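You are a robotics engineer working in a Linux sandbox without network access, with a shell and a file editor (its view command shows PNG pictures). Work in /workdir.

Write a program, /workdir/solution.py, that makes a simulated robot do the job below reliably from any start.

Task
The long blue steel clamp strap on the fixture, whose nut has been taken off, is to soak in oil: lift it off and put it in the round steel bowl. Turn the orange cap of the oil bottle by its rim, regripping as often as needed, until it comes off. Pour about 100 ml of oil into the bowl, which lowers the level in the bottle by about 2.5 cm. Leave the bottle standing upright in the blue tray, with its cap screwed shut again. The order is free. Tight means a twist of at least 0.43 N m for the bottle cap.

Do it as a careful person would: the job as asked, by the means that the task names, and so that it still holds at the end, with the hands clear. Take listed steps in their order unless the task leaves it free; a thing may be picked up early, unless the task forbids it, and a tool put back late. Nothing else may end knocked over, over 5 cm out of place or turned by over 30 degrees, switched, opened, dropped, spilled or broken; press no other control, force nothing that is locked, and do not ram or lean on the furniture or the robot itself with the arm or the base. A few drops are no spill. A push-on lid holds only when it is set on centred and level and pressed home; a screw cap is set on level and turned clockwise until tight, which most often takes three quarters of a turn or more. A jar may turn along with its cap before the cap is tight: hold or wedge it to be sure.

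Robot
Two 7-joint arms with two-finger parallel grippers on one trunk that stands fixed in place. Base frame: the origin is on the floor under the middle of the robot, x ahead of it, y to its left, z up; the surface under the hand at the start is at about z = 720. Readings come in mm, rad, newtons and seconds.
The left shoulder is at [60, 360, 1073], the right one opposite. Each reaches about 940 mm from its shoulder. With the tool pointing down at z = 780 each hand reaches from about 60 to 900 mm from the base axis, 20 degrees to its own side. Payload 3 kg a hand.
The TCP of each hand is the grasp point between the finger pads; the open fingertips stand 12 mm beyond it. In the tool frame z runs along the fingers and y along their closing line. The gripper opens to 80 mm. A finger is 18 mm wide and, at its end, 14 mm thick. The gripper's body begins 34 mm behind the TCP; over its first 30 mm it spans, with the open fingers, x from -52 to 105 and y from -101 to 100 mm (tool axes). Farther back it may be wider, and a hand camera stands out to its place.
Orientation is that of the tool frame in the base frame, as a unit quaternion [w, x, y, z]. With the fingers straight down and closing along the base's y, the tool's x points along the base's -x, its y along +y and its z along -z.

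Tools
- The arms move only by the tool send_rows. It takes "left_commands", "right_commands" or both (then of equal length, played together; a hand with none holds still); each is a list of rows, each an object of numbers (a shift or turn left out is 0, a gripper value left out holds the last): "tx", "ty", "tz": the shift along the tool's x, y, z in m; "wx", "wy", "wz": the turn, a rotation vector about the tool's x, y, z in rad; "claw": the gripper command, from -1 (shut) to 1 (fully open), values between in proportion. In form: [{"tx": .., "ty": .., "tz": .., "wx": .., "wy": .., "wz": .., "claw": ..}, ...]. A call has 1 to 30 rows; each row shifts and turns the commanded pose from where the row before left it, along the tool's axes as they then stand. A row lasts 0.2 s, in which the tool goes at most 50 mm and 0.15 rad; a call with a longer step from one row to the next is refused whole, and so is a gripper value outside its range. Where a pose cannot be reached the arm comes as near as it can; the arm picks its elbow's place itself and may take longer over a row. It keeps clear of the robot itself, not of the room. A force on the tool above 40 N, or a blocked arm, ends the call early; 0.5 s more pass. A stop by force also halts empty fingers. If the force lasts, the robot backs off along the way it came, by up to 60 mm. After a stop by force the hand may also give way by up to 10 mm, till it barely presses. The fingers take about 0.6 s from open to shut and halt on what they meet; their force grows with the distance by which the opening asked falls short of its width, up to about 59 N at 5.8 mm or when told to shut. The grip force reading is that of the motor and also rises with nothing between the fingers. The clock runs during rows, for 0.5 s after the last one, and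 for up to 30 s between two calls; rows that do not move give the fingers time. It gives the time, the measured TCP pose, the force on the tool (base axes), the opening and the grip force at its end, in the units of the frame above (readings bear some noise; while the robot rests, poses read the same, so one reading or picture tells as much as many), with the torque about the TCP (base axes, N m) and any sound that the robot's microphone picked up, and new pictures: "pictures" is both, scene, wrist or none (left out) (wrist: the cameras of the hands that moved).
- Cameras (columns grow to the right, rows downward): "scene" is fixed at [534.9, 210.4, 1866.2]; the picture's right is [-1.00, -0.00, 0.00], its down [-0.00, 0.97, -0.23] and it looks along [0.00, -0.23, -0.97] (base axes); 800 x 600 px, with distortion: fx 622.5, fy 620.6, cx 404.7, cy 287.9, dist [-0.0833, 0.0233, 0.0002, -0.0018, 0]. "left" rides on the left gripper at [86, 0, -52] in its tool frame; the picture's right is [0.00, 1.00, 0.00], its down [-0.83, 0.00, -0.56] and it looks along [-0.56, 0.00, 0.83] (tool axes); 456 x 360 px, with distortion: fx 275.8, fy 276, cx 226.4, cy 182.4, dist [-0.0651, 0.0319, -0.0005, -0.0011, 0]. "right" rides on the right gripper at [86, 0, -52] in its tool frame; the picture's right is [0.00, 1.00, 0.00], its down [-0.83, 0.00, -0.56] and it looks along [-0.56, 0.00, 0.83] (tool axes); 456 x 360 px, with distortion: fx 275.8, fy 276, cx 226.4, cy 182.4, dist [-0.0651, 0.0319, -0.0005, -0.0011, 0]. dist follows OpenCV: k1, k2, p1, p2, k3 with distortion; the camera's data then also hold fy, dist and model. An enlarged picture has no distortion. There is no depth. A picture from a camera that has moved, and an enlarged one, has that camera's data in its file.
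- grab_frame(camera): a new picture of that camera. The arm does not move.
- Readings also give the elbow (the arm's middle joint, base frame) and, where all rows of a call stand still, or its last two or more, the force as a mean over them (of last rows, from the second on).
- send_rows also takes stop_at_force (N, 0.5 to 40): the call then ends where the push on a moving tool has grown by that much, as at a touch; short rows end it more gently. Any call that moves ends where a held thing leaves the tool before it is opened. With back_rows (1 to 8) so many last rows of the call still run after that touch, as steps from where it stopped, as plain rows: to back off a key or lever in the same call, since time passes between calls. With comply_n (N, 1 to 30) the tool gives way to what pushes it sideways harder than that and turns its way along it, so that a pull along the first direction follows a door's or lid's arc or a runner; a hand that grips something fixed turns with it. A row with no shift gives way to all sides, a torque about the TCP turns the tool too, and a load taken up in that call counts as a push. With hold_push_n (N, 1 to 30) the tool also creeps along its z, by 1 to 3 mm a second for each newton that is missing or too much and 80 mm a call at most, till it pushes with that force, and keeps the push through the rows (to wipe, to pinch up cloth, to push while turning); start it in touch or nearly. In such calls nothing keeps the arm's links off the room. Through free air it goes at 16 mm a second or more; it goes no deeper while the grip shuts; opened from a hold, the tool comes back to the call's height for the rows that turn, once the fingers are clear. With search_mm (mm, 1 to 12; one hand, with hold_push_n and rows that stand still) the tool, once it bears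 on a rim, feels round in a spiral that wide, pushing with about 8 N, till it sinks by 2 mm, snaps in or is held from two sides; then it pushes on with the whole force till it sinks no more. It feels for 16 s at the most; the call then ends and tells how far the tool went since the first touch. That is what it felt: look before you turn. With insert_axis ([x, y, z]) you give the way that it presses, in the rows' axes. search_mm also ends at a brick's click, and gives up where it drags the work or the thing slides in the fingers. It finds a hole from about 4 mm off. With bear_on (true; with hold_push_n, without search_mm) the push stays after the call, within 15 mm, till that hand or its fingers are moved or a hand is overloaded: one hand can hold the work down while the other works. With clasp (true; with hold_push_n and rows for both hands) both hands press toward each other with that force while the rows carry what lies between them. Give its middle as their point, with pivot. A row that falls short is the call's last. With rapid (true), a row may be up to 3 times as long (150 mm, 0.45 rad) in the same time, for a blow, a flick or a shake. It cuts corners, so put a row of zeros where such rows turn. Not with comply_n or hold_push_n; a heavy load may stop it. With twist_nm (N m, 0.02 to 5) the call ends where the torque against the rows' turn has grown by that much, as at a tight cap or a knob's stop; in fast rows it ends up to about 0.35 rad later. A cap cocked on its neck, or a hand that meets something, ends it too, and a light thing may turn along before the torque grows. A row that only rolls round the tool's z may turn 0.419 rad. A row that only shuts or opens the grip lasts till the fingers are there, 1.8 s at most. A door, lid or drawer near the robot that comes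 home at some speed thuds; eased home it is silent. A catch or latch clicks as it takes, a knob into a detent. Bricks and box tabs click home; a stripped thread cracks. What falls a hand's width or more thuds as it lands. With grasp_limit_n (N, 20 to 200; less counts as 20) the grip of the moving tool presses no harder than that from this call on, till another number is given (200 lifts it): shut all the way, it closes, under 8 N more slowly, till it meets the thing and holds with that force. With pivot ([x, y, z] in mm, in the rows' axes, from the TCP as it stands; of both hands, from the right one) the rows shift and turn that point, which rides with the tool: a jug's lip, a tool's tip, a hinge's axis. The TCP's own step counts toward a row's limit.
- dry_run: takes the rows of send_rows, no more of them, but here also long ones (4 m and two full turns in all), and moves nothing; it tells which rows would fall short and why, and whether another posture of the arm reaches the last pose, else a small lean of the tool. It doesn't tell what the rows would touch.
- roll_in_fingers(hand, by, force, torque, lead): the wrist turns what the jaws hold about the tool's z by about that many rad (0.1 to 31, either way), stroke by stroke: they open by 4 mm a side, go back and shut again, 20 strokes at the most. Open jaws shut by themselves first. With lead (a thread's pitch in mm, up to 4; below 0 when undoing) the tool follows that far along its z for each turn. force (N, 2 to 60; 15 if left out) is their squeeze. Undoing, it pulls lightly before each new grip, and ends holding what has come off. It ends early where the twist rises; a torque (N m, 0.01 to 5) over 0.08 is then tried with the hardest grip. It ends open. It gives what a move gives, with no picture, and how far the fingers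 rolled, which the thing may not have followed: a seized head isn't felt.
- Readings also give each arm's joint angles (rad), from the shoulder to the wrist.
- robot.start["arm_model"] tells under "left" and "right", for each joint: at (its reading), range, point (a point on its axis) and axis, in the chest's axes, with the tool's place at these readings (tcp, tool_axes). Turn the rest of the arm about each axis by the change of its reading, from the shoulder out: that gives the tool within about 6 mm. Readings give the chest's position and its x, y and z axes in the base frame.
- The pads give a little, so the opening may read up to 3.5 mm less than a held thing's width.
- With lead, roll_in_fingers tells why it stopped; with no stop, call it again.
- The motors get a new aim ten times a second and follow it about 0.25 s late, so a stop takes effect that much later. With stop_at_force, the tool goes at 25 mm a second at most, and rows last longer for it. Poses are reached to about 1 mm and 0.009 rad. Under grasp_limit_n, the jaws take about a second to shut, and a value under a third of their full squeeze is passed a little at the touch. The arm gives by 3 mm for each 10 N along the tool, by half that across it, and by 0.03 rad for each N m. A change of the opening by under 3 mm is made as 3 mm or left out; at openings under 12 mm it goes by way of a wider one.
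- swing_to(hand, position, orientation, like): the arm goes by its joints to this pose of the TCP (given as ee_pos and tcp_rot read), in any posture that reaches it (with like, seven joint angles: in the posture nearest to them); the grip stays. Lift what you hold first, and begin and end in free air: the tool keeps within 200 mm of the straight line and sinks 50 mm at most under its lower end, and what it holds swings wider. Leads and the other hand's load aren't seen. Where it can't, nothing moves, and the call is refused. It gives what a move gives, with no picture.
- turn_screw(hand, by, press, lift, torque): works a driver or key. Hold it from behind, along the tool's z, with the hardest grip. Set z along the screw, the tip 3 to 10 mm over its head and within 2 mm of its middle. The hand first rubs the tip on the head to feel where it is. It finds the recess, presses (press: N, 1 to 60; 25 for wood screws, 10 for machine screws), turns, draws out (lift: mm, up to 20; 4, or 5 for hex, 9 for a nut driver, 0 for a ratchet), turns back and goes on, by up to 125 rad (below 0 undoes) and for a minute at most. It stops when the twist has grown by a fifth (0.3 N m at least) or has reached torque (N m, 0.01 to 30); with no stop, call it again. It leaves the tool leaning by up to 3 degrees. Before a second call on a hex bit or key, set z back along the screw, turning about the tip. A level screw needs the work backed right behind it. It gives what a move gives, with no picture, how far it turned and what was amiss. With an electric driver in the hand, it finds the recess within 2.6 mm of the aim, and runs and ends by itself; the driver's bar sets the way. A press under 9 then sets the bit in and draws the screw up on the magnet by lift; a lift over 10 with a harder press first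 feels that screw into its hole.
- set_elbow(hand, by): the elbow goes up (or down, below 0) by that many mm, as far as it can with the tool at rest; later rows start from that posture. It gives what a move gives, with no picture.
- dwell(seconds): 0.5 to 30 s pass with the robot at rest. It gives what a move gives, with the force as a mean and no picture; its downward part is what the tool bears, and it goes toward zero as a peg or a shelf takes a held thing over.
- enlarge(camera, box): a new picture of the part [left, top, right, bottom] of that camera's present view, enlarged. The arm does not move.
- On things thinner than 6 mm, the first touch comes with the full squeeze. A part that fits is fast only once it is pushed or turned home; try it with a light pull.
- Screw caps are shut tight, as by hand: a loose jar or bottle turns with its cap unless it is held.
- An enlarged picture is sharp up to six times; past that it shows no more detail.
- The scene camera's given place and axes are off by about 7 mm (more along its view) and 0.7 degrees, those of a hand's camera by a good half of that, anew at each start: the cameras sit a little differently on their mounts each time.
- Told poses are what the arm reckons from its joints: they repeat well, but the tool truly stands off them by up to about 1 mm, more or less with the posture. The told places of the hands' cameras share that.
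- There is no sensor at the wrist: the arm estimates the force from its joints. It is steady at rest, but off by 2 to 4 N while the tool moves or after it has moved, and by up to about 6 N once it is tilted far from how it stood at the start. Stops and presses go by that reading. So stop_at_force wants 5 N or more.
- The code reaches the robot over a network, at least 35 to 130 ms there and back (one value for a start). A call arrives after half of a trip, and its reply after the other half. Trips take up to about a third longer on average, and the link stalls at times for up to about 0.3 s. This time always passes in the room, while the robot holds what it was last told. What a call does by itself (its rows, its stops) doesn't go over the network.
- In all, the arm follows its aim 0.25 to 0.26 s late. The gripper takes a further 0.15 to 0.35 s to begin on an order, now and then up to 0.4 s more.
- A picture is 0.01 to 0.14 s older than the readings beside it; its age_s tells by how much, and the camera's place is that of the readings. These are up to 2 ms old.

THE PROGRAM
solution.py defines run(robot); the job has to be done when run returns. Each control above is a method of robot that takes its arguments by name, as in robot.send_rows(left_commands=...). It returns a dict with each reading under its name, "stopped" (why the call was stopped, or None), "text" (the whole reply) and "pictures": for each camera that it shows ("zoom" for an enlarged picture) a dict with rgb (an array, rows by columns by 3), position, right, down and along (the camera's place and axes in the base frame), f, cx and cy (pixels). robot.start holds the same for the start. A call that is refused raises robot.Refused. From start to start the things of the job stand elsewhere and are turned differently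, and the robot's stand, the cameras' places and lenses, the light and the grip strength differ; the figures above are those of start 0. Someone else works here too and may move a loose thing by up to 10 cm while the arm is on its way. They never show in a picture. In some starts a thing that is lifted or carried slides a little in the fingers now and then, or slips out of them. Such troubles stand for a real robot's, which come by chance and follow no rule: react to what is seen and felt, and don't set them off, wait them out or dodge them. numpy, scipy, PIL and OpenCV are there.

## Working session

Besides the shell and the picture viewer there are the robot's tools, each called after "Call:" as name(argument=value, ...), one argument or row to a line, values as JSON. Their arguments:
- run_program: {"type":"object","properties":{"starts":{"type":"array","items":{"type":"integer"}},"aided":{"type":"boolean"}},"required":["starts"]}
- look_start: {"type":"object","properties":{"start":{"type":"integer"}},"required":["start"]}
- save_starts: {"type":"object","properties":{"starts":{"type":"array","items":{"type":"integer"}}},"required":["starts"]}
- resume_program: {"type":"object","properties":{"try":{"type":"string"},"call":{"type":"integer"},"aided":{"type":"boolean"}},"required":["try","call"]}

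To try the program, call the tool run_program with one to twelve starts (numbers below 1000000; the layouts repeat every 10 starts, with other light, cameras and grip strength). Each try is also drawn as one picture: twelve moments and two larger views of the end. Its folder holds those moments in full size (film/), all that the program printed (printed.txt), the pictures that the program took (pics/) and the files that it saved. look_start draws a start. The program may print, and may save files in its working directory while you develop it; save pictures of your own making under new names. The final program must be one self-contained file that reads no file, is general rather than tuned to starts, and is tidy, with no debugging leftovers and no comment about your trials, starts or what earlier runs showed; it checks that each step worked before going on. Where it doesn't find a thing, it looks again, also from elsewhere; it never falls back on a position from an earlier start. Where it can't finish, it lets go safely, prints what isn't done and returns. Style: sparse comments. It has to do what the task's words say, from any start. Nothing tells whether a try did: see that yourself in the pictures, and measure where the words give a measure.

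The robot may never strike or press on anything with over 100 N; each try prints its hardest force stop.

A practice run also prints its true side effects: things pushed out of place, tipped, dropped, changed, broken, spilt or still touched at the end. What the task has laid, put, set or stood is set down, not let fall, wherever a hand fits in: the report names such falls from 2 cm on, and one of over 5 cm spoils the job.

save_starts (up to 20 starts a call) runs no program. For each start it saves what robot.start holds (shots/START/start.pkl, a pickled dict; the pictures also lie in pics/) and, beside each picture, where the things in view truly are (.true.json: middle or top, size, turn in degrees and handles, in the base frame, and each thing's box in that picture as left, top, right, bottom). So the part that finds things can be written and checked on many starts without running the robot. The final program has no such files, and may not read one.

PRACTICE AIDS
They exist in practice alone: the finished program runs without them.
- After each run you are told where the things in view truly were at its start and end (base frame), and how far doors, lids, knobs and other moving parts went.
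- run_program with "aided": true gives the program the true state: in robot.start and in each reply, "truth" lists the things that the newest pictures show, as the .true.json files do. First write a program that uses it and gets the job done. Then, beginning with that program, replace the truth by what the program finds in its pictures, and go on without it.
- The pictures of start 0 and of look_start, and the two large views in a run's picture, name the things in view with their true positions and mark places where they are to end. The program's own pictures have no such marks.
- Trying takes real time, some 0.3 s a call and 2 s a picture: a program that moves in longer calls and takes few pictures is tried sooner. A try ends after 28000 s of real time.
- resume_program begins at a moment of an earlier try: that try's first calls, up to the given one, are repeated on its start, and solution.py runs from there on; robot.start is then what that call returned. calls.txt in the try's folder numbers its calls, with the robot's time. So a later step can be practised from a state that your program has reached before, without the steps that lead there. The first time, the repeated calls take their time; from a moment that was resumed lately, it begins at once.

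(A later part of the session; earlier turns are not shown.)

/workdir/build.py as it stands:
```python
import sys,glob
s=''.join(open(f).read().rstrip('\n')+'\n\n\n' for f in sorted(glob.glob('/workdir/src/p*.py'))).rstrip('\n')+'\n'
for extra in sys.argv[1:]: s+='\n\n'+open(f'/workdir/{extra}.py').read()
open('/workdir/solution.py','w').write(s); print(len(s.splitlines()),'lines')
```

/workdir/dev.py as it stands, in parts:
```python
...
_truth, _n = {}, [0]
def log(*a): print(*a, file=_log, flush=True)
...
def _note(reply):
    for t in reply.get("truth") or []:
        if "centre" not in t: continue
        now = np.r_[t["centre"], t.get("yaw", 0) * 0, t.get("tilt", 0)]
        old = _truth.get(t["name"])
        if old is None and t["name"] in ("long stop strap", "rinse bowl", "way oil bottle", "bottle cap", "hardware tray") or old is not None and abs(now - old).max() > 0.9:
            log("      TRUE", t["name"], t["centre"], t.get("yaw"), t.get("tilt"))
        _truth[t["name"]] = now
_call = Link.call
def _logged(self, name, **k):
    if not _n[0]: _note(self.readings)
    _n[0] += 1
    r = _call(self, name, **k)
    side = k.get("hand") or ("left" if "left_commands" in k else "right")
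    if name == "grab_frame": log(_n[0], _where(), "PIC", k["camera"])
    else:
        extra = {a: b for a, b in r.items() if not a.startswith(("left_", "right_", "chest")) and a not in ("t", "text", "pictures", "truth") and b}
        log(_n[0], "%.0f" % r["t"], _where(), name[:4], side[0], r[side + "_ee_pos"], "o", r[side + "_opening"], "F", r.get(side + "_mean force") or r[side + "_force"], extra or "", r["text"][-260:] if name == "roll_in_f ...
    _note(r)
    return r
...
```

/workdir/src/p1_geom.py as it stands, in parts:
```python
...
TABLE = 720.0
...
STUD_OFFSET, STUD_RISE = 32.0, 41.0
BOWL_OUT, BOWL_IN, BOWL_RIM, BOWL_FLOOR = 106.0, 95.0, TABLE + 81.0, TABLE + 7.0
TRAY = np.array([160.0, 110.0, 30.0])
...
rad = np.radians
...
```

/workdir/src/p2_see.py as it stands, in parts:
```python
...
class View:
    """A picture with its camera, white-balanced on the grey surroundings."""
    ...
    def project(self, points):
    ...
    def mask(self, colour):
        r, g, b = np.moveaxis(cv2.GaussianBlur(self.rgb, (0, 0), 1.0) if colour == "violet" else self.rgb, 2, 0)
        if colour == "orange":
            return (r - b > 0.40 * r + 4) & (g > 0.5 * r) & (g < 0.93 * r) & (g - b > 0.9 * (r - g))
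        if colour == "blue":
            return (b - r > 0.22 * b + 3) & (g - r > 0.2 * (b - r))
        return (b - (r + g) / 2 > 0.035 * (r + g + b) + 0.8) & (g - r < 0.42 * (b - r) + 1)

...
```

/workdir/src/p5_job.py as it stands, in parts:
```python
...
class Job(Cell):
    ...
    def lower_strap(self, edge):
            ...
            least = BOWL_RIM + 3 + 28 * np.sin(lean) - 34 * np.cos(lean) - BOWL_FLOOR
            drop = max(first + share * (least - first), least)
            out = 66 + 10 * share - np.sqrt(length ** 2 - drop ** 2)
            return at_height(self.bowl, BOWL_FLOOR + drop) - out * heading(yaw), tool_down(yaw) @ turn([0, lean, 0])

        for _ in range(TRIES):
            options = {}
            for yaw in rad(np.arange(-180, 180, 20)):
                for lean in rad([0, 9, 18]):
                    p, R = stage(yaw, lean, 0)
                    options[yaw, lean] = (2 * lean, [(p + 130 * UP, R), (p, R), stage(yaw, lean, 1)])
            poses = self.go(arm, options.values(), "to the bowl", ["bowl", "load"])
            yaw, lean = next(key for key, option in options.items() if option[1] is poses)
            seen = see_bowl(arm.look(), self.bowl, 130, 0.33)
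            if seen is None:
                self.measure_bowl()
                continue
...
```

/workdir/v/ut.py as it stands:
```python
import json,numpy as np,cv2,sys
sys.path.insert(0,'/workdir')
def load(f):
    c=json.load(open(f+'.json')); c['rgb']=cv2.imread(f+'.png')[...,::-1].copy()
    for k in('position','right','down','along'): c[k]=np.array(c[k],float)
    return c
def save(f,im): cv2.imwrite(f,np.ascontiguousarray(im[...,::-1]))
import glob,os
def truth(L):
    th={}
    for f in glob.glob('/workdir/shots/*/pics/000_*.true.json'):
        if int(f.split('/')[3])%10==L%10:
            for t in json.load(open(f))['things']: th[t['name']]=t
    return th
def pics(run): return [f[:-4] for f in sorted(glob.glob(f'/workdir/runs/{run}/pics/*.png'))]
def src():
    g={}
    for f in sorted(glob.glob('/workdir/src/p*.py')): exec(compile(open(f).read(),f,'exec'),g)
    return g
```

```bash
cd /workdir; cat > v/lg.sh <<'E'
#!/bin/bash
# lg.sh run [grep pattern]
sed -e 's/\[\([^]]*\)\]/\1/g' -e 's/, /,/g' -e 's/  */ /g' -e 's/stopped in row//' -e 's/the force on the tool changed by as much as was asked[^}]*/FORCE/' /workdir/runs/$1/log.txt | grep -E "${2:-.}" | cut -c1-${3:-170}
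E
chmod +x v/lg.sh; v/lg.sh 008_start0
```

```text
 TRUE long stop strap 839.0,120.0,950.0 -79.0 0
 TRUE rinse bowl 426.0,147.0,760.0 173.0 0
 TRUE way oil bottle 404.0,-33.0,814.0 90.0 0
 TRUE bottle cap 404.0,-33.0,903.0 90.0 0
 TRUE hardware tray 340.0,-175.0,735.0 -34.0 0
1 3 survey>park>go send r 372.8,-574.4,1149.9 o 80.1 F 2.1,-1.0,-2.9 {"right joints allow a turn about the tool's z of": 3.665,-4.014} 
2 6 survey>park>go send l 373.3,575.1,1149.3 o 80.1 F 2.7,0.0,0.3 {"left joints allow a turn about the tool's z of": 4.014,-3.665} 
3 survey PIC scene
 see_cap 402.5 -39.5 911. 
 see_bowl 425. 143. 801.
 see_tray 337.9 -183.4 735. 145.3
 see_strap 847. 112.1 950. -79.4
4 9 survey>calibrate>look_at>go send r 347.3,-19.9,1078.9 o 80.1 F 0.8,-2.0,-2.3 {"right joints allow a turn about the tool's z of": 1.571,-4.887} 
5 survey>calibrate>look_at PIC right
 see_cap 399.5 -28.8 910.7
6 12 survey>calibrate>look_at>go send r 388.5,-39.8,1009.3 o 80.1 F 1.1,-0.4,-1.3 {"right joints allow a turn about the tool's z of": 2.793,-3.665} 
7 survey>calibrate>look_at PIC right
 see_cap 398. -36.3 910.6
8 15 survey>calibrate>look_at>go send r 394.5,-24.2,963.9 o 80.1 F 2.1,-0.7,-1.3 {"right joints allow a turn about the tool's z of": 3.142,-2.618} 
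9 survey>calibrate>look_at PIC right
 see_cap 404.1 -39.5 910.5
 calibrate 404.1 -33.4 911. 
10 19 survey>park>go send r 372.5,-575.6,1148.1 o 80.1 F 1.7,0.2,-2.2 {"right joints allow a turn about the tool's z of": 3.665,-4.014} 
11 23 survey>calibrate>look_at>go send l 425.9,19.9,1077.9 o 80.1 F 0.2,0.6,1.0 {"left joints allow a turn about the tool's z of": 2.443,-3.316} 
12 survey>calibrate>look_at PIC left
 see_cap 404.1 -36.1 910.9
13 26 survey>calibrate>look_at>go send l 394.6,-25.0,1010.7 o 80.1 F 0.6,0.8,0.4 {"left joints allow a turn about the tool's z of": 3.491,-1.92} 
14 survey>calibrate>look_at PIC left
 see_cap 405.2 -33.7 910.8
15 29 survey>calibrate>look_at>go send l 417.8,-30.4,962.2 o 80.1 F 0.1,1.7,1.8 {"left joints allow a turn about the tool's z of": 4.712,-1.047} 
16 survey>calibrate>look_at PIC left
 see_cap 403.7 -32.1 910.5
 calibrate 403.1 -34.1 910.9
17 31 survey>measure_bowl>look_at>go send l 462.3,120.5,1041.4 o 80.1 F 1.9,-0.3,-1.0 {"left joints allow a turn about the tool's z of": 3.665,-2.094} 
18 survey>measure_bowl>look_at PIC left
 see_bowl 426. 145. 801.
19 36 soak_strap>lift_strap>go send l 831.7,191.3,1050.0 o 80.1 F 2.3,-0.7,-0.8 {"left joints allow a turn about the tool's z of": 5.585,-0.524} 
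 TRUE long stop strap 1078.0,164.0,951.0 -79.0 0
20 soak_strap>lift_strap PIC left
 TRUE long stop strap 839.0,120.0,950.0 -79.0 0
 TRUE long stop strap 1078.0,164.0,951.0 -79.0 0
 see_strap 839.3 117.5 950.4 -78.6
21 37 soak_strap>lift_strap>go send l 823.9,195.4,1052.4 o 80.1 F 1.5,-0.3,1.8 {"left joints allow a turn about the tool's z of": 5.76,-0.524} 
 TRUE long stop strap 839.0,120.0,950.0 -79.0 0
 TRUE long stop strap 1078.0,164.0,951.0 -79.0 0
22 soak_strap>lift_strap PIC left
 TRUE long stop strap 839.0,120.0,950.0 -79.0 0
 TRUE long stop strap 1078.0,164.0,951.0 -79.0 0
 see_strap 839.5 118.1 950. -78.6
23 38 soak_strap>lift_strap send l 830.8,162.7,996.2 o 80.1 F 1.4,0.1,0.1 {"left joints allow a turn about the tool's z of": 5.76,-0.524} 
 TRUE long stop strap 839.0,120.0,950.0 -79.0 0
 TRUE long stop strap 1078.0,164.0,951.0 -79.0 0
24 41 soak_strap>lift_strap send l 835.1,139.9,958.5 o 80.1 F 1.1,1.6,0.8 {"left joints allow a turn about the tool's z of": 5.585,-0.524} 
 TRUE long stop strap 839.0,120.0,950.0 -79.0 0
 TRUE long stop strap 1078.0,164.0,951.0 -79.0 0
25 42 soak_strap>lift_strap send l 835.1,140.3,958.2 o 80.1 F 1.4,1.2,0.7 {"left joints allow a turn about the tool's z of": 5.585,-0.524} 
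 TRUE long stop strap 839.0,120.0,950.0 -79.0 0
 TRUE long stop strap 1078.0,164.0,951.0 -79.0 0
26 44 soak_strap>lift_strap send l 835.2,140.2,958.2 o 38.1 F 0.94,0.98,0.65 {"left joints allow a turn about the tool's z of": 5.585,-0.524} 
 TRUE long stop strap 840.0,120.0,950.0 -79.0 0
 TRUE long stop strap 1078.0,164.0,951.0 -79.0 0
27 47 soak_strap>lift_strap send l 835.7,139.4,1014.7 o 37.8 F 2.4,1.0,-7.8 {"left joints allow a turn about the tool's z of": 5.585,-0.349} 
 TRUE long stop strap 840.0,119.0,1007.0 -79.0 0
 TRUE long stop strap 1078.0,164.0,951.0 -79.0 0
28 49 soak_strap>lift_strap send l 777.2,127.4,1032.9 o 37.8 F 1.9,1.4,-8.4 {"left joints allow a turn about the tool's z of": 5.934,-0.524} 
 TRUE long stop strap 782.0,107.0,1025.0 -79.0 0
 TRUE long stop strap 1078.0,164.0,951.0 -79.0 0
29 58 soak_strap>lower_strap>go send l 432.6,137.6,981.8 o 37.8 F 0.8,0.6,-6.6 {"left joints allow a turn about the tool's z of": 4.189,-2.269} 
 TRUE long stop strap 421.0,147.0,963.0 140.0 32
30 60 soak_strap>lower_strap>go send l 433.4,139.1,924.8 o 37.8 F -0.9,1.7,-9.0 {"left joints allow a turn about the tool's z of": 3.491,-2.269} 
 TRUE long stop strap 422.0,149.0,906.0 140.0 32
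31 soak_strap>lower_strap PIC left
 see_bowl 423. 148. 801.
32 61 soak_strap>lower_strap send l 430.1,142.0,881.5 o 37.8 F -0.7,0.6,-6.2 {"left joints allow a turn about the tool's z of": 3.316,-2.094} 
 TRUE long stop strap 419.0,152.0,863.0 140.0 32
33 67 soak_strap>lower_strap send l 431.1,140.9,790.9 o 37.8 F 1.9,-0.3,0.9 {"left joints allow a turn about the tool's z of": 4.363,-3.142} 
 TRUE long stop strap 419.0,151.0,773.0 140.0 31
34 70 soak_strap>lower_strap send l 435.5,137.2,770.8 o 37.8 F 3.6,-1.3,1.6 {"left joints allow a turn about the tool's z of": 4.363,-3.142} 
 TRUE long stop strap 422.0,150.0,757.0 140.0 17
35 71 soak_strap>lower_strap send l 435.9,137.0,770.9 o 61.9 F 1.37,0.63,-1.24 {"left joints allow a turn about the tool's z of": 4.363,-3.142} 
 TRUE long stop strap 423.0,149.0,734.0 140.0 0
36 73 soak_strap>lower_strap send l 431.7,141.6,938.1 o 61.9 F 2.0,0.3,-1.2 {"left joints allow a turn about the tool's z of": 3.491,-2.269} 
37 75 soak_strap>look_at>go send l 459.9,125.6,1009.8 o 61.9 F 1.7,0.7,-1.3 {"left joints allow a turn about the tool's z of": 3.665,-2.094} 
38 soak_strap>look_at PIC left
39 78 park>go send l 372.7,574.1,1151.0 o 61.9 F 0.6,-1.2,-0.2 {"left joints allow a turn about the tool's z of": 4.014,-3.665} 
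40 84 grip_bottle>go send r 431.2,-141.8,951.8 o 80.1 F 3.7,-2.4,-1.2 {"right joints allow a turn about the tool's z of": 1.571,-4.014} 
41 grip_bottle PIC right
 see_cap 404.7 -32.9 911.1
42 85 grip_bottle send r 426.2,-116.9,888.5 o 80.1 F 1.5,1.5,-0.9 {"right joints allow a turn about the tool's z of": 1.745,-3.84} 
43 grip_bottle PIC right
 see_cap 405.3 -32.4 910.4
44 87 grip_bottle send r 422.5,-96.4,817.6 o 80.1 F 3.4,-0.8,-0.4 {"right joints allow a turn about the tool's z of": 1.745,-3.84} 
45 91 grip_bottle send r 407.0,-37.9,817.5 o 80.1 F 3.2,-4.2,-2.2 {"right joints allow a turn about the tool's z of": 1.745,-3.84} 
46 93 grip_bottle send r 406.6,-37.9,817.6 o 71.0 F 2.64,-4.29,-1.92 {"right joints allow a turn about the tool's z of": 1.745,-3.84} 
 TRUE way oil bottle 405.0,-33.0,814.0 90.0 0
 TRUE bottle cap 406.0,-32.0,904.0 90.0 0
47 94 unscrew_cap>grip_cap send l 372.8,573.9,1150.7 o 51.8 F 0.84,0.58,0.44 {"left joints allow a turn about the tool's z of": 4.014,-3.665} 
48 98 unscrew_cap>grip_cap>over_neck>go send l 404.9,-32.4,962.7 o 51.8 F 0.8,0.0,-1.6 {"left joints allow a turn about the tool's z of": 3.142,-2.443} 
49 unscrew_cap>grip_cap PIC left
 TRUE bottle cap 406.0,-33.0,904.0 90.0 0
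 see_cap 405.5 -33. 910.9
50 100 unscrew_cap>grip_cap send l 406.0,-33.0,937.6 o 51.8 F 0.5,-1.2,0.4 {"left joints allow a turn about the tool's z of": 3.142,-2.443} 
 TRUE bottle cap 406.0,-32.0,904.0 90.0 0
51 102 unscrew_cap>grip_cap send l 405.1,-32.9,907.4 o 51.8 F 1.0,-0.4,2.0 {"left joints allow a turn about the tool's z of": 3.316,-2.618} 
52 126 unscrew_cap roll l 404.8,-33.3,915.6 o 35.0 F 2.6,0.1,0.3 {'stopped': 'it has come off its thread and is still held','fingers rolled': -5.411,'strokes': 3} ,0.337,
right_elbow: 326.0,-348.0,1263.1
chest position: 0.1,-0.1,1073.0
chest axes: [1.0,0.0,0.0,0.0,1.0,0.0,0.0,0.0,1.0]
fingers rolled: -5.411
strokes: 3
stopped: it has come off its thread and is still held
 TRUE bottle cap 405.0,-32.0,912.0 40.0 0
53 128 unscrew_cap send l 404.8,-33.3,927.1 o 34.6 F 1.3,-0.5,-0.7 {"left joints allow a turn about the tool's z of": 5.585,-0.175} 
 TRUE bottle cap 405.0,-32.0,923.0 40.0 0
54 129 unscrew_cap send l 404.9,-33.2,978.2 o 34.6 F 2.0,-0.9,-2.1 {"left joints allow a turn about the tool's z of": 5.411,-0.175} 
 TRUE bottle cap 405.0,-33.0,974.0 40.0 0
55 unscrew_cap>cap_in_hand PIC left
 TRUE way oil bottle 406.0,-33.0,814.0 90.0 0
 see_part 404.4 -34.3 983. 
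56 136 pour>go send l 471.6,276.6,1034.1 o 34.6 F 0.7,0.9,-1.1 {"left joints allow a turn about the tool's z of": 2.793,-3.84} 
 TRUE way oil bottle 405.0,-33.0,814.0 90.0 0
 TRUE bottle cap 471.0,276.0,1030.0 -118.0 17
57 137 pour>go send l 475.5,290.5,1036.5 o 34.6 F 0.5,0.9,-1.2 {"left joints allow a turn about the tool's z of": 2.618,-4.014} 
 TRUE bottle cap 475.0,290.0,1033.0 -126.0 17
58 pour>watch_bowl PIC left
 see_bowl 426. 150. 801.
59 139 pour>lift_bottle send r 407.3,-38.4,829.8 o 71.0 F 4.5,-0.2,-6.3 {"right joints allow a turn about the tool's z of": 1.745,-3.84} 
 TRUE way oil bottle 406.0,-33.0,826.0 90.0 0
60 141 pour>lift_bottle send r 406.7,-38.0,917.6 o 71.0 F 3.0,-2.0,-5.5 {"right joints allow a turn about the tool's z of": 1.745,-3.84} 
 TRUE way oil bottle 405.0,-33.0,914.0 90.0 0
61 pour>lift_bottle>measure_hold PIC right
 see_part 407.2 -31.4 990. 
62 146 pour>to_bowl>go send r 513.4,168.0,920.0 o 71.0 F 2.2,-2.9,-3.4 {"right joints allow a turn about the tool's z of": 1.396,-4.189} 
 TRUE way oil bottle 512.0,173.0,916.0 90.0 0
63 148 pour dwel r 513.5,167.9,920.2 o 71.0 F 2.23,-2.97,-3.42 
 TRUE way oil bottle 512.0,173.0,917.0 90.0 0
64 pour>measure_hold PIC right
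 see_part 514.1 174.3 992.9
 see_level 86.5
 tip 1.343,1.512,10.088 foot -97.8 2.2 6.1
65 152 pour>tip send r 514.3,167.7,919.6 o 71.0 F 1.6,-0.9,-4.7 {"right joints allow a turn about the tool's z of": 2.793,-2.793} 
 TRUE way oil bottle 516.0,174.0,919.0 102.0 77
66 pour>tip>watch_bowl PIC left
 see_bowl 426. 150. 801.
67 154 pour>tip send r 514.8,167.6,918.9 o 71.0 F 2.8,-1.6,-3.8 {"right joints allow a turn about the tool's z of": 2.967,-2.618} 
 TRUE way oil bottle 517.0,174.0,919.0 104.0 87
68 164 pour>tip dwel r 514.7,167.6,919.1 o 70.7 F 2.69,-1.51,-3.48 
69 168 pour>tip send r 514.3,167.7,920.4 o 70.7 F 2.5,-0.7,-2.2 {"right joints allow a turn about the tool's z of": 1.396,-4.189} 
 TRUE way oil bottle 513.0,173.0,917.0 91.0 0
70 172 pour>to_bowl>go send r 513.9,167.6,919.3 o 70.7 F 1.8,-0.9,-2.2 {"right joints allow a turn about the tool's z of": 1.396,-4.189} 
 TRUE way oil bottle 513.0,173.0,916.0 90.0 0
71 174 pour dwel r 514.1,167.6,919.5 o 70.7 F 1.77,-0.92,-2.3 
72 pour>measure_hold PIC right
 see_part 514.6 173.5 992.3
 see_level 68.0
 tip 1.409,1.539,4.732 foot -97.8 1.7 5.5
73 178 pour>tip send r 514.8,167.1,919.1 o 70.7 F 2.6,-0.5,-4.5 {"right joints allow a turn about the tool's z of": 2.793,-2.793} 
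 TRUE way oil bottle 517.0,174.0,919.0 102.0 80
74 pour>tip>watch_bowl PIC left
 TRUE way oil bottle 516.0,173.0,919.0 103.0 81
 see_bowl 426. 150. 801.
75 180 pour>tip send r 514.4,167.8,919.7 o 70.7 F 3.4,-0.9,-3.2 {"right joints allow a turn about the tool's z of": 2.967,-2.618} 
 TRUE way oil bottle 516.0,174.0,920.0 105.0 88
76 183 pour>tip dwel r 514.4,167.8,919.4 o 70.7 F 3.85,-1.59,-3.08 
77 188 pour>tip send r 514.8,167.6,919.6 o 70.7 F 1.5,-0.9,-5.0 {"right joints allow a turn about the tool's z of": 1.396,-4.189} 
 TRUE way oil bottle 513.0,173.0,916.0 90.0 0
78 192 pour>to_bowl>go send r 514.8,167.5,920.0 o 70.7 F 2.0,-2.2,-5.8 {"right joints allow a turn about the tool's z of": 1.396,-4.189} 
 TRUE way oil bottle 514.0,173.0,917.0 90.0 0
79 194 pour dwel r 514.8,167.5,919.6 o 70.7 F 2.09,-2.41,-5.47 
 TRUE way oil bottle 513.0,173.0,916.0 90.0 0
80 pour>measure_hold PIC right
 see_part 515. 174.4 992.6
 see_level 61.5
81 200 hover_bottle>go send r 406.2,-40.4,921.8 o 70.7 F 3.4,-1.8,-2.6 {"right joints allow a turn about the tool's z of": 1.745,-3.84} 
 TRUE way oil bottle 405.0,-35.0,918.0 90.0 0
 TRUE bottle cap 474.0,290.0,1033.0 -126.0 17
82 stand_bottle>measure_hold PIC right
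 TRUE bottle cap 475.0,290.0,1033.0 -126.0 17
 see_part 406.5 -34.1 994.8
83 202 stand_bottle send r 405.0,-39.1,862.5 o 70.7 F 2.2,-1.0,-4.3 {"right joints allow a turn about the tool's z of": 1.745,-3.84} 
 TRUE way oil bottle 404.0,-34.0,859.0 90.0 0
84 205 stand_bottle send r 404.4,-38.7,817.8 o 70.7 F 3.6,-1.4,-4.5 {'stopped': " 14 (right hand): FORCE} 
 TRUE way oil bottle 403.0,-33.0,814.0 90.0 0
85 206 stand_bottle send r 404.3,-38.7,817.8 o 80.1 F 3.48,-1.25,-2.71 {"right joints allow a turn about the tool's z of": 1.92,-3.84} 
86 208 send r 405.2,-38.5,817.7 o 70.7 F 3.14,-1.19,-2.36 {"right joints allow a turn about the tool's z of": 1.92,-3.84} 
 TRUE way oil bottle 404.0,-33.0,814.0 91.0 0
87 211 screw_cap>over_neck>go send l 405.1,-33.8,962.8 o 34.6 F 1.3,1.7,0.0 {"left joints allow a turn about the tool's z of": 3.142,-2.618} 
 TRUE bottle cap 406.0,-33.0,959.0 -93.0 0
88 screw_cap PIC left
 see_part 405.5 -33.3 966.9
 see_part 403.2 -32.8 890.2
89 213 screw_cap send l 402.9,-32.1,934.8 o 34.6 F 1.6,-0.1,-0.3 {"left joints allow a turn about the tool's z of": 3.142,-2.618} 
 TRUE bottle cap 403.0,-31.0,931.0 -93.0 0
90 215 screw_cap send l 403.0,-34.0,910.4 o 34.6 F 1.7,0.9,1.0 {'stopped': " 9 (left hand): FORCE} 
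 TRUE way oil bottle 403.0,-33.0,814.0 91.0 0
 TRUE bottle cap 403.0,-33.0,907.0 -93.0 0
91 244 screw_cap roll l 403.6,-33.1,908.0 o 53.5 F 0.11,-0.22,-1.21 {'stopped': 'the twist at the wrist rose to the torque asked for','fingers rolled': 4.625,'strokes': 4
right_elbow: 325.0,-347.0,1263.9
chest position: 0.1,-0.1,1073.0
chest axes: [1.0,0.0,0.0,0.0,1.0,0.0,0.0,0.0,1.0]
fingers rolled: 4.625
strokes: 4
stopped: the twist at the wrist rose to the torque asked for
 TRUE bottle cap 403.0,-33.0,904.0 2.0 0
92 245 screw_cap send l 403.6,-32.8,958.0 o 53.5 F 0.1,1.0,-1.0 {"left joints allow a turn about the tool's z of": 2.618,-2.967} 
93 247 screw_cap>grip_cap>over_neck>go send l 403.4,-32.6,963.3 o 53.5 F 1.8,-0.8,-1.0 {"left joints allow a turn about the tool's z of": 3.142,-2.443} 
94 screw_cap>grip_cap PIC left
 see_cap 402.8 -33.9 910.8
95 248 screw_cap>grip_cap send l 402.4,-34.4,937.3 o 53.5 F -0.4,0.6,-0.5 {"left joints allow a turn about the tool's z of": 3.142,-2.443} 
96 251 screw_cap>grip_cap send l 402.6,-33.2,908.0 o 53.5 F 1.0,1.2,0.7 {"left joints allow a turn about the tool's z of": 3.316,-2.618} 
97 264 screw_cap roll l 403.2,-32.7,907.6 o 52.1 F 0.3,-0.11,0.28 {'stopped': 'the twist at the wrist rose to the torque asked for','fingers rolled': 0.017,'strokes': 2} 
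right_elbow: 325.0,-347.0,1263.9
chest position: 0.1,-0.1,1073.0
chest axes: [1.0,0.0,0.0,0.0,1.0,0.0,0.0,0.0,1.0]
fingers rolled: 0.017
strokes: 2
stopped: the twist at the wrist rose to the torque asked for
98 266 screw_cap send l 403.9,-32.8,968.1 o 52.1 F 2.5,0.6,-2.0 {"left joints allow a turn about the tool's z of": 2.967,-2.618} 
99 screw_cap PIC left
100 270 put_away>park>go send l 371.2,575.0,1148.4 o 52.1 F 1.3,-0.7,-0.8 {"left joints allow a turn about the tool's z of": 4.014,-3.665} 
101 271 put_away>lift_bottle send r 404.8,-38.6,829.7 o 70.7 F 1.4,-1.9,-3.4 {"right joints allow a turn about the tool's z of": 1.745,-3.84} 
 TRUE way oil bottle 404.0,-33.0,826.0 90.0 0
 TRUE bottle cap 404.0,-34.0,915.0 -3.0 0
102 274 put_away>lift_bottle send r 404.9,-38.3,918.1 o 43.0 F 2.8,-0.7,-1.2 {'stopped': ' 8 (right hand): the held thing left the tool; the commanded pose is now the mea
 TRUE way oil bottle 392.0,-43.0,816.0 89.0 6
 TRUE bottle cap 401.0,-41.0,905.0 -5.0 6
```

```bash
cd /workdir; tail -4 runs/008_start0/log.txt | cut -c1-700; tail -3 runs/008_start0/calls.txt; ls runs/008_start0
```

```text
      TRUE bottle cap [404.0, -34.0, 915.0] -3.0 0
102 274 put_away>lift_bottle send r [404.9, -38.3, 918.1] o 43.0 F [2.8, -0.7, -1.2] {'stopped': 'stopped in row 8 (right hand): the held thing left the tool; the commanded pose is now the measured one', "right joints allow a turn about the tool's z of": [1.745, -3.84], 'stopped in row 8 (right hand)': 'the held thing left the tool; the commanded pose is now the measured one'} 
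      TRUE way oil bottle [392.0, -43.0, 816.0] 89.0 6
      TRUE bottle cap [401.0, -41.0, 905.0] -5.0 6
100 269.7 s send_rows
101 271.3 s send_rows
102 273.5 s send_rows
calls.txt
film
film.png
log.txt
pics
printed.txt
solution.py
```

View /workdir/runs/008_start0/film.png

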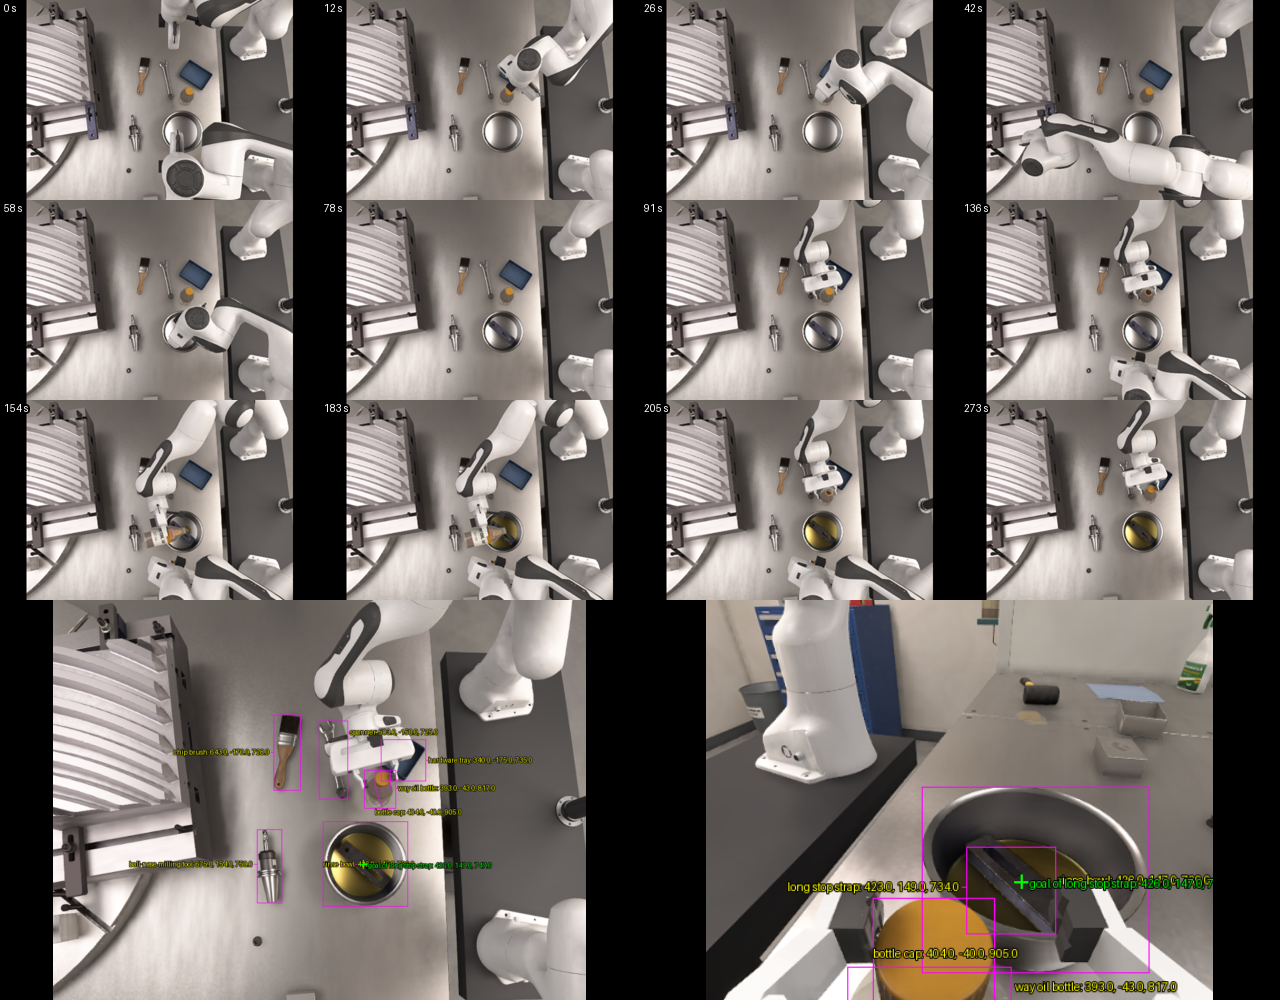

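```bash
cd /workdir
python3 - <<'E'
p='/workdir/dev.py'; s=open(p).read()
s=s.replace('''        if "centre" not in t: continue
''','''        if "centre" not in t or t["centre"][0] > 1030: continue
''')
s=s.replace('''extra = {a: b for a, b in r.items() if not a.startswith(("left_", "right_", "chest")) and''','''extra = {a: b for a, b in r.items() if not a.startswith(("left", "right", "chest", "stopped in")) and''')
s=s.replace(''', r["text"][-260:] if name == "roll_in_fingers" else "")''',''')''')
s=s.replace("abs(now - old).max() > 0.9","abs(now - old).max() > 1.9").replace('''            log("      TRUE", t["name"], t["centre"], t.get("yaw"), t.get("tilt"))
        _truth[t["name"]] = now''','''            log("      TRUE", t["name"].split()[-1], [int(c) for c in t["centre"]], t.get("yaw"), t.get("tilt"))
            _truth[t["name"]] = now
        _truth.setdefault(t["name"], now)''')
s=s.replace('''r[side + "_ee_pos"], "o", r[side + "_opening"], "F", r.get(side + "_mean force") or r[side + "_force"]''','''r[side + "_ee_pos"], "o", r[side + "_opening"], "F", [round(f) for f in r[side + "_force"]]''')
open(p,'w').write(s)
p='/workdir/src/p1_geom.py'; s=open(p).read()
s=s.replace("TABLE + 81.0, TABLE + 7.0","TABLE + 81.0, TABLE + 4.0")
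open(p,'w').write(s)
p='/workdir/src/p5_job.py'; s=open(p).read()
s=s.replace("for lean in rad([0, 9, 18]):","for lean in rad([0, 9, 18, 26]):")
open(p,'w').write(s)
E
python3 build.py dev
```

```text
1221 lines
```

Call:
run_program(
  starts=[1,2,3,4,5,6,7,8,9],
  aided=true,
)

```text
start 1: the program ran to its end; ended at 40 s after 30 calls; force stops 0; side effects: none; picture: runs/009_start1/film.png
truly, at the start (base frame, mm): long stop strap middle [839.0, 120.0, 950.0], turned -79.0 degrees; rinse bowl middle [302.0, 174.0, 760.0], turned 22.0 degrees; way oil bottle middle [308.0, -84.0, 814.0], turned 53.0 degrees; nut tray top [304.0, -245.0, 724.0], turned -86.0 degrees; front right flange nut middle [942.0, -403.0, 971.0], turned -79.0 degrees; front right clamp stud middle [942.0, -403.0, 956.0], turned -79.0 degrees; front left clamp stud middle [845.0, 88.0, 948.0], turned -79.0 degrees; bottle cap middle [308.0, -84.0, 903.0], turned 53.0 degrees; ball-nose milling tool middle [675.0, 154.0, 750.0], turned 8.0 degrees
truly, at the end (base frame, mm): long stop strap middle [839.0, 120.0, 950.0], turned -79.0 degrees; rinse bowl middle [302.0, 174.0, 760.0], turned 22.0 degrees; way oil bottle middle [308.0, -84.0, 814.0], turned 53.0 degrees; nut tray top [304.0, -245.0, 724.0], turned -86.0 degrees; front left clamp stud middle [845.0, 88.0, 948.0], turned -79.0 degrees; long stop strap middle [1078.0, 164.0, 951.0], turned -79.0 degrees; second left flange nut middle [1083.0, 135.0, 971.0], turned -79.0 degrees; second left clamp stud middle [1083.0, 135.0, 952.0], turned -79.0 degrees; ball-nose milling tool middle [675.0, 154.0, 750.0], turned 8.0 degrees; near left table flange nut middle [1192.0, 239.0, 974.0], turned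 -124.0 degrees; near left table clamp strap middle [1186.0, 271.0, 952.0], turned -79.0 degrees; front left flange nut middle [700.0, 350.0, 729.0], turned -90.0 degrees; tyre mould segment middle [1019.0, -132.0, 1006.0], turned -79.0 degrees; support screw middle [1176.0, 322.0, 902.0], turned -79.0 degrees; slot bolt middle [1148.0, 269.0, 810.0], turned -124.0 degrees; near left table clamp stud middle [1192.0, 239.0, 877.0], turned -124.0 degrees
Stopped: the strap could not be lifted. Not done: strap in the bowl, cap off, oil poured, cap screwed shut, bottle in the tray.

start 2: the program ran to its end; ended at 52 s after 30 calls; force stops 0; side effects: none; picture: runs/009_start2/film.png
truly, at the start (base frame, mm): long stop strap middle [939.0, 270.0, 950.0], turned -79.0 degrees; rinse bowl middle [482.0, 356.0, 760.0], turned 121.0 degrees; way oil bottle middle [421.0, 41.0, 814.0], turned -163.0 degrees; bottle cap middle [421.0, 41.0, 903.0], turned -163.0 degrees; spanner middle [533.0, 0.0, 725.0], turned -78.0 degrees; chip brush middle [673.0, -20.0, 728.0], turned -98.0 degrees
truly, at the end (base frame, mm): long stop strap middle [939.0, 270.0, 950.0], turned -79.0 degrees; rinse bowl middle [482.0, 356.0, 760.0], turned 121.0 degrees; way oil bottle middle [421.0, 41.0, 814.0], turned -163.0 degrees; nut tray top [394.0, -267.0, 724.0], turned 155.0 degrees
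Stopped: the strap was not found. Not done: strap in the bowl, cap off, oil poured, cap screwed shut, bottle in the tray.

start 3: the program ran to its end; ended at 52 s after 30 calls; force stops 0; side effects: none; picture: runs/009_start3/film.png
truly, at the start (base frame, mm): long stop strap middle [839.0, 20.0, 950.0], turned -79.0 degrees; rinse bowl middle [311.0, 8.0, 760.0], turned 173.0 degrees; way oil bottle middle [366.0, -226.0, 814.0], turned 68.0 degrees; nut tray top [361.0, -627.0, 724.0], turned 176.0 degrees; bottle cap middle [366.0, -226.0, 903.0], turned 68.0 degrees; front left clamp stud middle [845.0, -12.0, 948.0], turned -79.0 degrees; hardware tray middle [361.0, -627.0, 735.0], turned 176.0 degrees
truly, at the end (base frame, mm): long stop strap middle [839.0, 20.0, 950.0], turned -79.0 degrees; rinse bowl middle [311.0, 8.0, 760.0], turned 173.0 degrees; way oil bottle middle [366.0, -226.0, 814.0], turned 68.0 degrees; nut tray top [361.0, -627.0, 724.0], turned 176.0 degrees; hardware tray middle [361.0, -627.0, 735.0], turned 176.0 degrees; aluminium test block middle [580.0, 420.0, 740.0], turned -85.0 degrees
Stopped: the strap was not found. Not done: strap in the bowl, cap off, oil poured, cap screwed shut, bottle in the tray.

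start 4: the program ran to its end; ended at 381 s after 123 calls; force stops 0; side effects: way oil is still touched; way oil/cap is still touched; picture: runs/009_start4/film.png
truly, at the start (base frame, mm): long stop strap middle [839.0, 120.0, 950.0], turned -79.0 degrees; rinse bowl middle [461.0, 163.0, 760.0], turned 71.0 degrees; way oil bottle middle [253.0, 98.0, 814.0], turned -133.0 degrees; nut tray top [411.0, -406.0, 724.0], turned 108.0 degrees
truly, at the end (base frame, mm): long stop strap middle [458.0, 164.0, 734.0], turned 141.0 degrees; rinse bowl middle [461.0, 163.0, 760.0], turned 71.0 degrees; way oil bottle middle [549.0, 191.0, 915.0], turned -133.0 degrees; nut tray top [411.0, -406.0, 724.0], turned 108.0 degrees; bottle cap middle [512.0, 306.0, 1033.0], turned 33.0 degrees; ball-nose milling tool middle [675.0, 154.0, 750.0], turned 8.0 degrees; front left flange nut middle [700.0, 350.0, 729.0], turned -90.0 degrees; front left clamp stud middle [845.0, 88.0, 948.0], turned -79.0 degrees; aluminium test block middle [580.0, 520.0, 740.0], turned -85.0 degrees; chip brush middle [557.0, -170.0, 728.0], turned -98.0 degrees; spanner middle [418.0, -150.0, 725.0], turned -78.0 degrees
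Stopped: the dose was not reached. Not done: oil poured, cap screwed shut, bottle in the tray.

start 5: the program ran to its end; ended at 47 s after 27 calls; force stops 0; side effects: none; picture: runs/009_start5/film.png
truly, at the start (base frame, mm): long stop strap middle [839.0, 20.0, 950.0], turned -79.0 degrees; rinse bowl middle [388.0, 211.0, 760.0], turned 25.0 degrees; way oil bottle middle [346.0, -95.0, 814.0], turned 155.0 degrees; nut tray top [407.0, -336.0, 724.0], turned 22.0 degrees; bottle cap middle [346.0, -95.0, 903.0], turned 155.0 degrees; front left clamp stud middle [845.0, -12.0, 948.0], turned -79.0 degrees; front left flange nut middle [700.0, 250.0, 729.0], turned -90.0 degrees; ball-nose milling tool middle [675.0, 54.0, 750.0], turned 8.0 degrees; aluminium test block middle [580.0, 420.0, 740.0], turned -85.0 degrees
truly, at the end (base frame, mm): long stop strap middle [839.0, 20.0, 950.0], turned -79.0 degrees; rinse bowl middle [388.0, 211.0, 760.0], turned 25.0 degrees; way oil bottle middle [346.0, -95.0, 814.0], turned 155.0 degrees; nut tray top [407.0, -336.0, 724.0], turned 22.0 degrees; bottle cap middle [346.0, -95.0, 903.0], turned 155.0 degrees; spanner middle [560.0, -180.0, 725.0], turned -78.0 degrees; hardware tray middle [407.0, -336.0, 735.0], turned 22.0 degrees; ball-nose milling tool middle [675.0, 54.0, 750.0], turned 8.0 degrees; chip brush middle [700.0, -200.0, 728.0], turned -98.0 degrees
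Stopped: the cap was not seen from close by. Not done: strap in the bowl, cap off, oil poured, cap screwed shut, bottle in the tray.

start 6: the program ran to its end; ended at 50 s after 32 calls; force stops 0; side effects: none; picture: runs/009_start6/film.png
truly, at the start (base frame, mm): long stop strap middle [839.0, 70.0, 950.0], turned -79.0 degrees; rinse bowl middle [343.0, 35.0, 760.0], turned -146.0 degrees; way oil bottle middle [299.0, -250.0, 814.0], turned 143.0 degrees; nut tray top [287.0, -673.0, 724.0], turned 154.0 degrees; bottle cap middle [299.0, -250.0, 903.0], turned 143.0 degrees; front left clamp stud middle [845.0, 38.0, 948.0], turned -79.0 degrees
truly, at the end (base frame, mm): long stop strap middle [839.0, 70.0, 950.0], turned -79.0 degrees; rinse bowl middle [343.0, 35.0, 760.0], turned -146.0 degrees; way oil bottle middle [299.0, -250.0, 814.0], turned 143.0 degrees; nut tray top [287.0, -673.0, 724.0], turned 154.0 degrees; aluminium test block middle [580.0, 470.0, 740.0], turned -85.0 degrees; hardware tray middle [287.0, -673.0, 735.0], turned 154.0 degrees
Stopped: the strap was not found. Not done: strap in the bowl, cap off, oil poured, cap screwed shut, bottle in the tray.

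start 7: the program ran to its end; ended at 75 s after 39 calls; force stops 1, the hardest at 40 N; side effects: strap fl is still touched; picture: runs/009_start7/film.png
truly, at the start (base frame, mm): long stop strap middle [839.0, 20.0, 950.0], turned -79.0 degrees; rinse bowl middle [382.0, 255.0, 760.0], turned -148.0 degrees; way oil bottle middle [457.0, -127.0, 814.0], turned -11.0 degrees; bottle cap middle [457.0, -127.0, 903.0], turned -11.0 degrees; front left clamp stud middle [845.0, -12.0, 948.0], turned -79.0 degrees
truly, at the end (base frame, mm): long stop strap middle [379.0, 253.0, 769.0], turned 179.0 degrees; rinse bowl middle [382.0, 255.0, 760.0], turned -148.0 degrees; way oil bottle middle [457.0, -127.0, 814.0], turned -11.0 degrees; nut tray top [396.0, -382.0, 724.0], turned 158.0 degrees; aluminium test block middle [580.0, 420.0, 740.0], turned -85.0 degrees; front left flange nut middle [700.0, 250.0, 729.0], turned -90.0 degrees; ball-nose milling tool middle [675.0, 54.0, 750.0], turned 8.0 degrees; bottle cap middle [457.0, -127.0, 903.0], turned -11.0 degrees
Stopped: the strap jammed in the bowl. Not done: strap in the bowl, cap off, oil poured, cap screwed shut, bottle in the tray.

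start 8: the program ran to its end; ended at 357 s after 124 calls; force stops 0; side effects: long stop strap was let fall 3 cm into its place; picture: runs/009_start8/film.png
truly, at the start (base frame, mm): long stop strap middle [839.0, 70.0, 950.0], turned -79.0 degrees; rinse bowl middle [307.0, 270.0, 760.0], turned -19.0 degrees; way oil bottle middle [249.0, -17.0, 814.0], turned -162.0 degrees; nut tray top [280.0, -254.0, 724.0], turned 179.0 degrees; bottle cap middle [249.0, -17.0, 903.0], turned -162.0 degrees; front left clamp stud middle [845.0, 38.0, 948.0], turned -79.0 degrees; chip brush middle [566.0, -220.0, 728.0], turned -98.0 degrees; spanner middle [427.0, -200.0, 725.0], turned -78.0 degrees
truly, at the end (base frame, mm): rinse bowl middle [306.0, 270.0, 760.0], turned -19.0 degrees; way oil bottle middle [282.0, -260.0, 818.0], turned -176.0 degrees; nut tray top [280.0, -254.0, 724.0], turned 179.0 degrees; bottle cap middle [282.0, -260.0, 907.0], turned 92.0 degrees

start 9: the program ran to its end; ended at 182 s after 71 calls; force stops 0; side effects: way oil is still touched; way oil/cap is still touched; long stop strap was let fall 3 cm into its place; picture: runs/009_start9/film.png
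truly, at the start (base frame, mm): long stop strap middle [839.0, 120.0, 950.0], turned -79.0 degrees; rinse bowl middle [322.0, 109.0, 760.0], turned 170.0 degrees; way oil bottle middle [321.0, -121.0, 814.0], turned 31.0 degrees; nut tray top [351.0, -352.0, 724.0], turned -140.0 degrees; bottle cap middle [321.0, -121.0, 903.0], turned 31.0 degrees; front left clamp stud middle [845.0, 88.0, 948.0], turned -79.0 degrees
truly, at the end (base frame, mm): long stop strap middle [319.0, 110.0, 734.0], turned 160.0 degrees; rinse bowl middle [322.0, 109.0, 760.0], turned 170.0 degrees; way oil bottle middle [409.0, 137.0, 916.0], turned 30.0 degrees; bottle cap middle [308.0, 260.0, 1034.0], turned -163.0 degrees; ball-nose milling tool middle [675.0, 154.0, 750.0], turned 8.0 degrees; front left flange nut middle [700.0, 350.0, 729.0], turned -90.0 degrees; front left clamp stud middle [845.0, 88.0, 948.0], turned -79.0 degrees
Stopped: the oil's level was not seen. Not done: oil poured, cap screwed shut, bottle in the tray.
```

```bash
cd /workdir
for s in 1 2 3 6; do v/lg.sh 009_start$s 'see_strap' | tr '\n' ';'; echo; done; v/lg.sh 009_start5 'see_cap|calibrate [0-9]' | tr '\n' ';'; python3 - <<'E'
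import sys; sys.path.insert(0,'v')
from ut import *
g=src(); globals().update(g)
ims=[]
for s in range(10):
    run=f'009_start{s}' if s else '008_start0'
    f=[f for f in pics(run) if 'scene' in f][1]; v=View(load(f)); S=np.array(truth(s)['long stop strap']['centre'])
    if S[0]>1000: S=S-[239,44,0]
    u=v.project(S).astype(int); x0=max(0,u[0]-190); y0=min(u[1]-80,440)
    im=load(f)['rgb'][y0:y0+160,x0:x0+250]; m=v.mask('violet')[y0:y0+160,x0:x0+250]; im2=im.copy(); im2[m]=[0,255,0]
    ims.append(np.vstack([im,im2]))
save('/tmp/m.png',np.vstack([np.hstack(ims[:5]),np.hstack(ims[5:])]))
E
```

```text
 see_strap 852.1 132.4 949.9 -81. ; see_strap None; see_strap 852.1 132.3 949.9 -81. ; see_strap None; see_strap 852.1 131.9 949.9 -80.9; see_strap None; see_strap 852.3 132.1 949.9 -80.9; see_strap None; see_strap 852.1 132.3 949.9 -81. ;
 see_strap None; see_strap None; see_strap None; see_strap None; see_strap None; see_strap None; see_strap None; see_strap None; see_strap None; see_strap None; see_strap None; see_strap None; see_strap None;
 see_strap None; see_strap None; see_strap None; see_strap None; see_strap None; see_strap None; see_strap None; see_strap None; see_strap None; see_strap None; see_strap None; see_strap None; see_strap None;
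 see_strap None; see_strap None; see_strap None; see_strap None; see_strap None; see_strap None; see_strap None; see_strap None; see_strap None; see_strap None; see_strap None; see_strap None; see_strap None;
 see_cap 341.9 -108.5 911. ; see_cap 344.8 -97.7 910.5; see_cap 348.3 -96.6 910.2; see_cap 349. -93. 909.6; calibrate 346. -94.3 910.8; see_cap 345. -97.2 910.5; see_cap 348.5 -96.4 910.1; see_cap 349.4 -93. 909.5; calibrate 346.4 -94. 910.8; see_cap 344.9 -97.1 910.5; see_cap 348.4 -96.7 910.2; see_cap 349.3 -92.9 909.6; calibrate 346.3 -94.1 910.8; see_cap 345. -97.5 910.5; see_cap 348.5 -96.5 910.2; see_cap 349.3 -93. 909.5; calibrate 346.2 -94.1 910.8;
```

View /tmp/m.png

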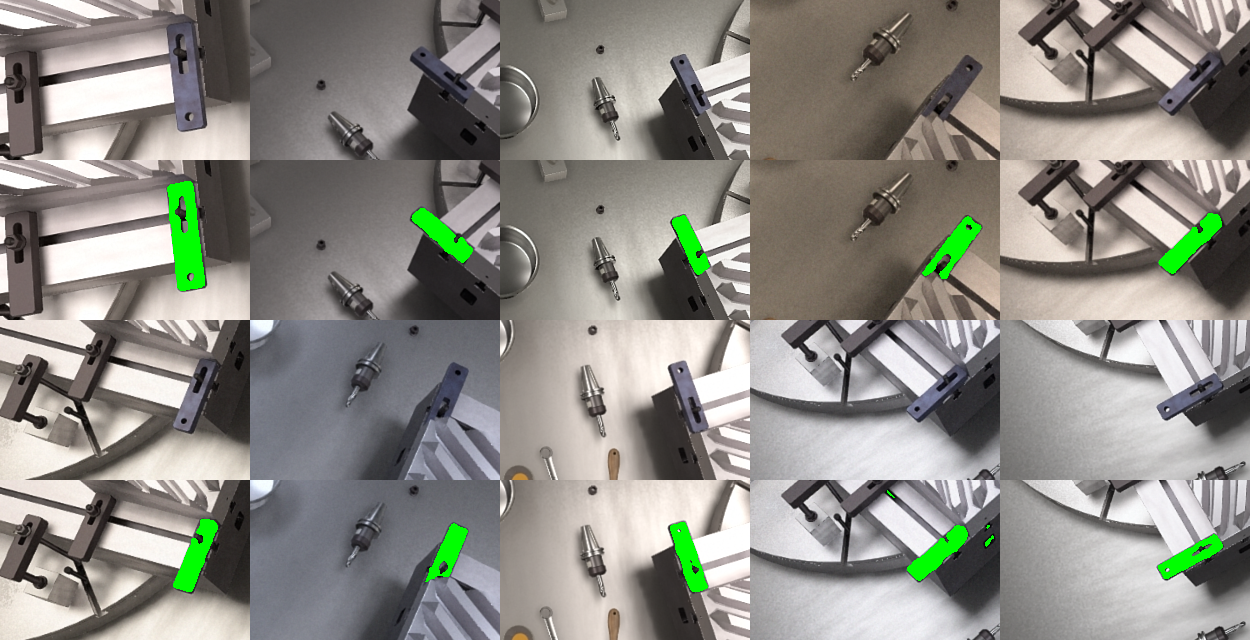

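```bash
cd /workdir; python3 - <<'E'
import sys; sys.path.insert(0,'v')
from ut import *
g=src(); globals().update(g)
class A: mount_error=np.zeros(6)
fs=[[f for f in pics('009_start1') if 'left' in f][5],[f for f in pics('008_start0') if 'left' in f][5],[f for f in pics('009_start4') if 'left' in f][5]]
ims=[]
for f in fs:
    v=View(load(f),A); im=load(f)['rgb']; im2=im.copy(); im2[v.mask('violet')]=[0,255,0]; ims.append(np.vstack([im,im2]))
save('/tmp/m2.png',np.hstack(ims))
E
```

```text
(no output)
```

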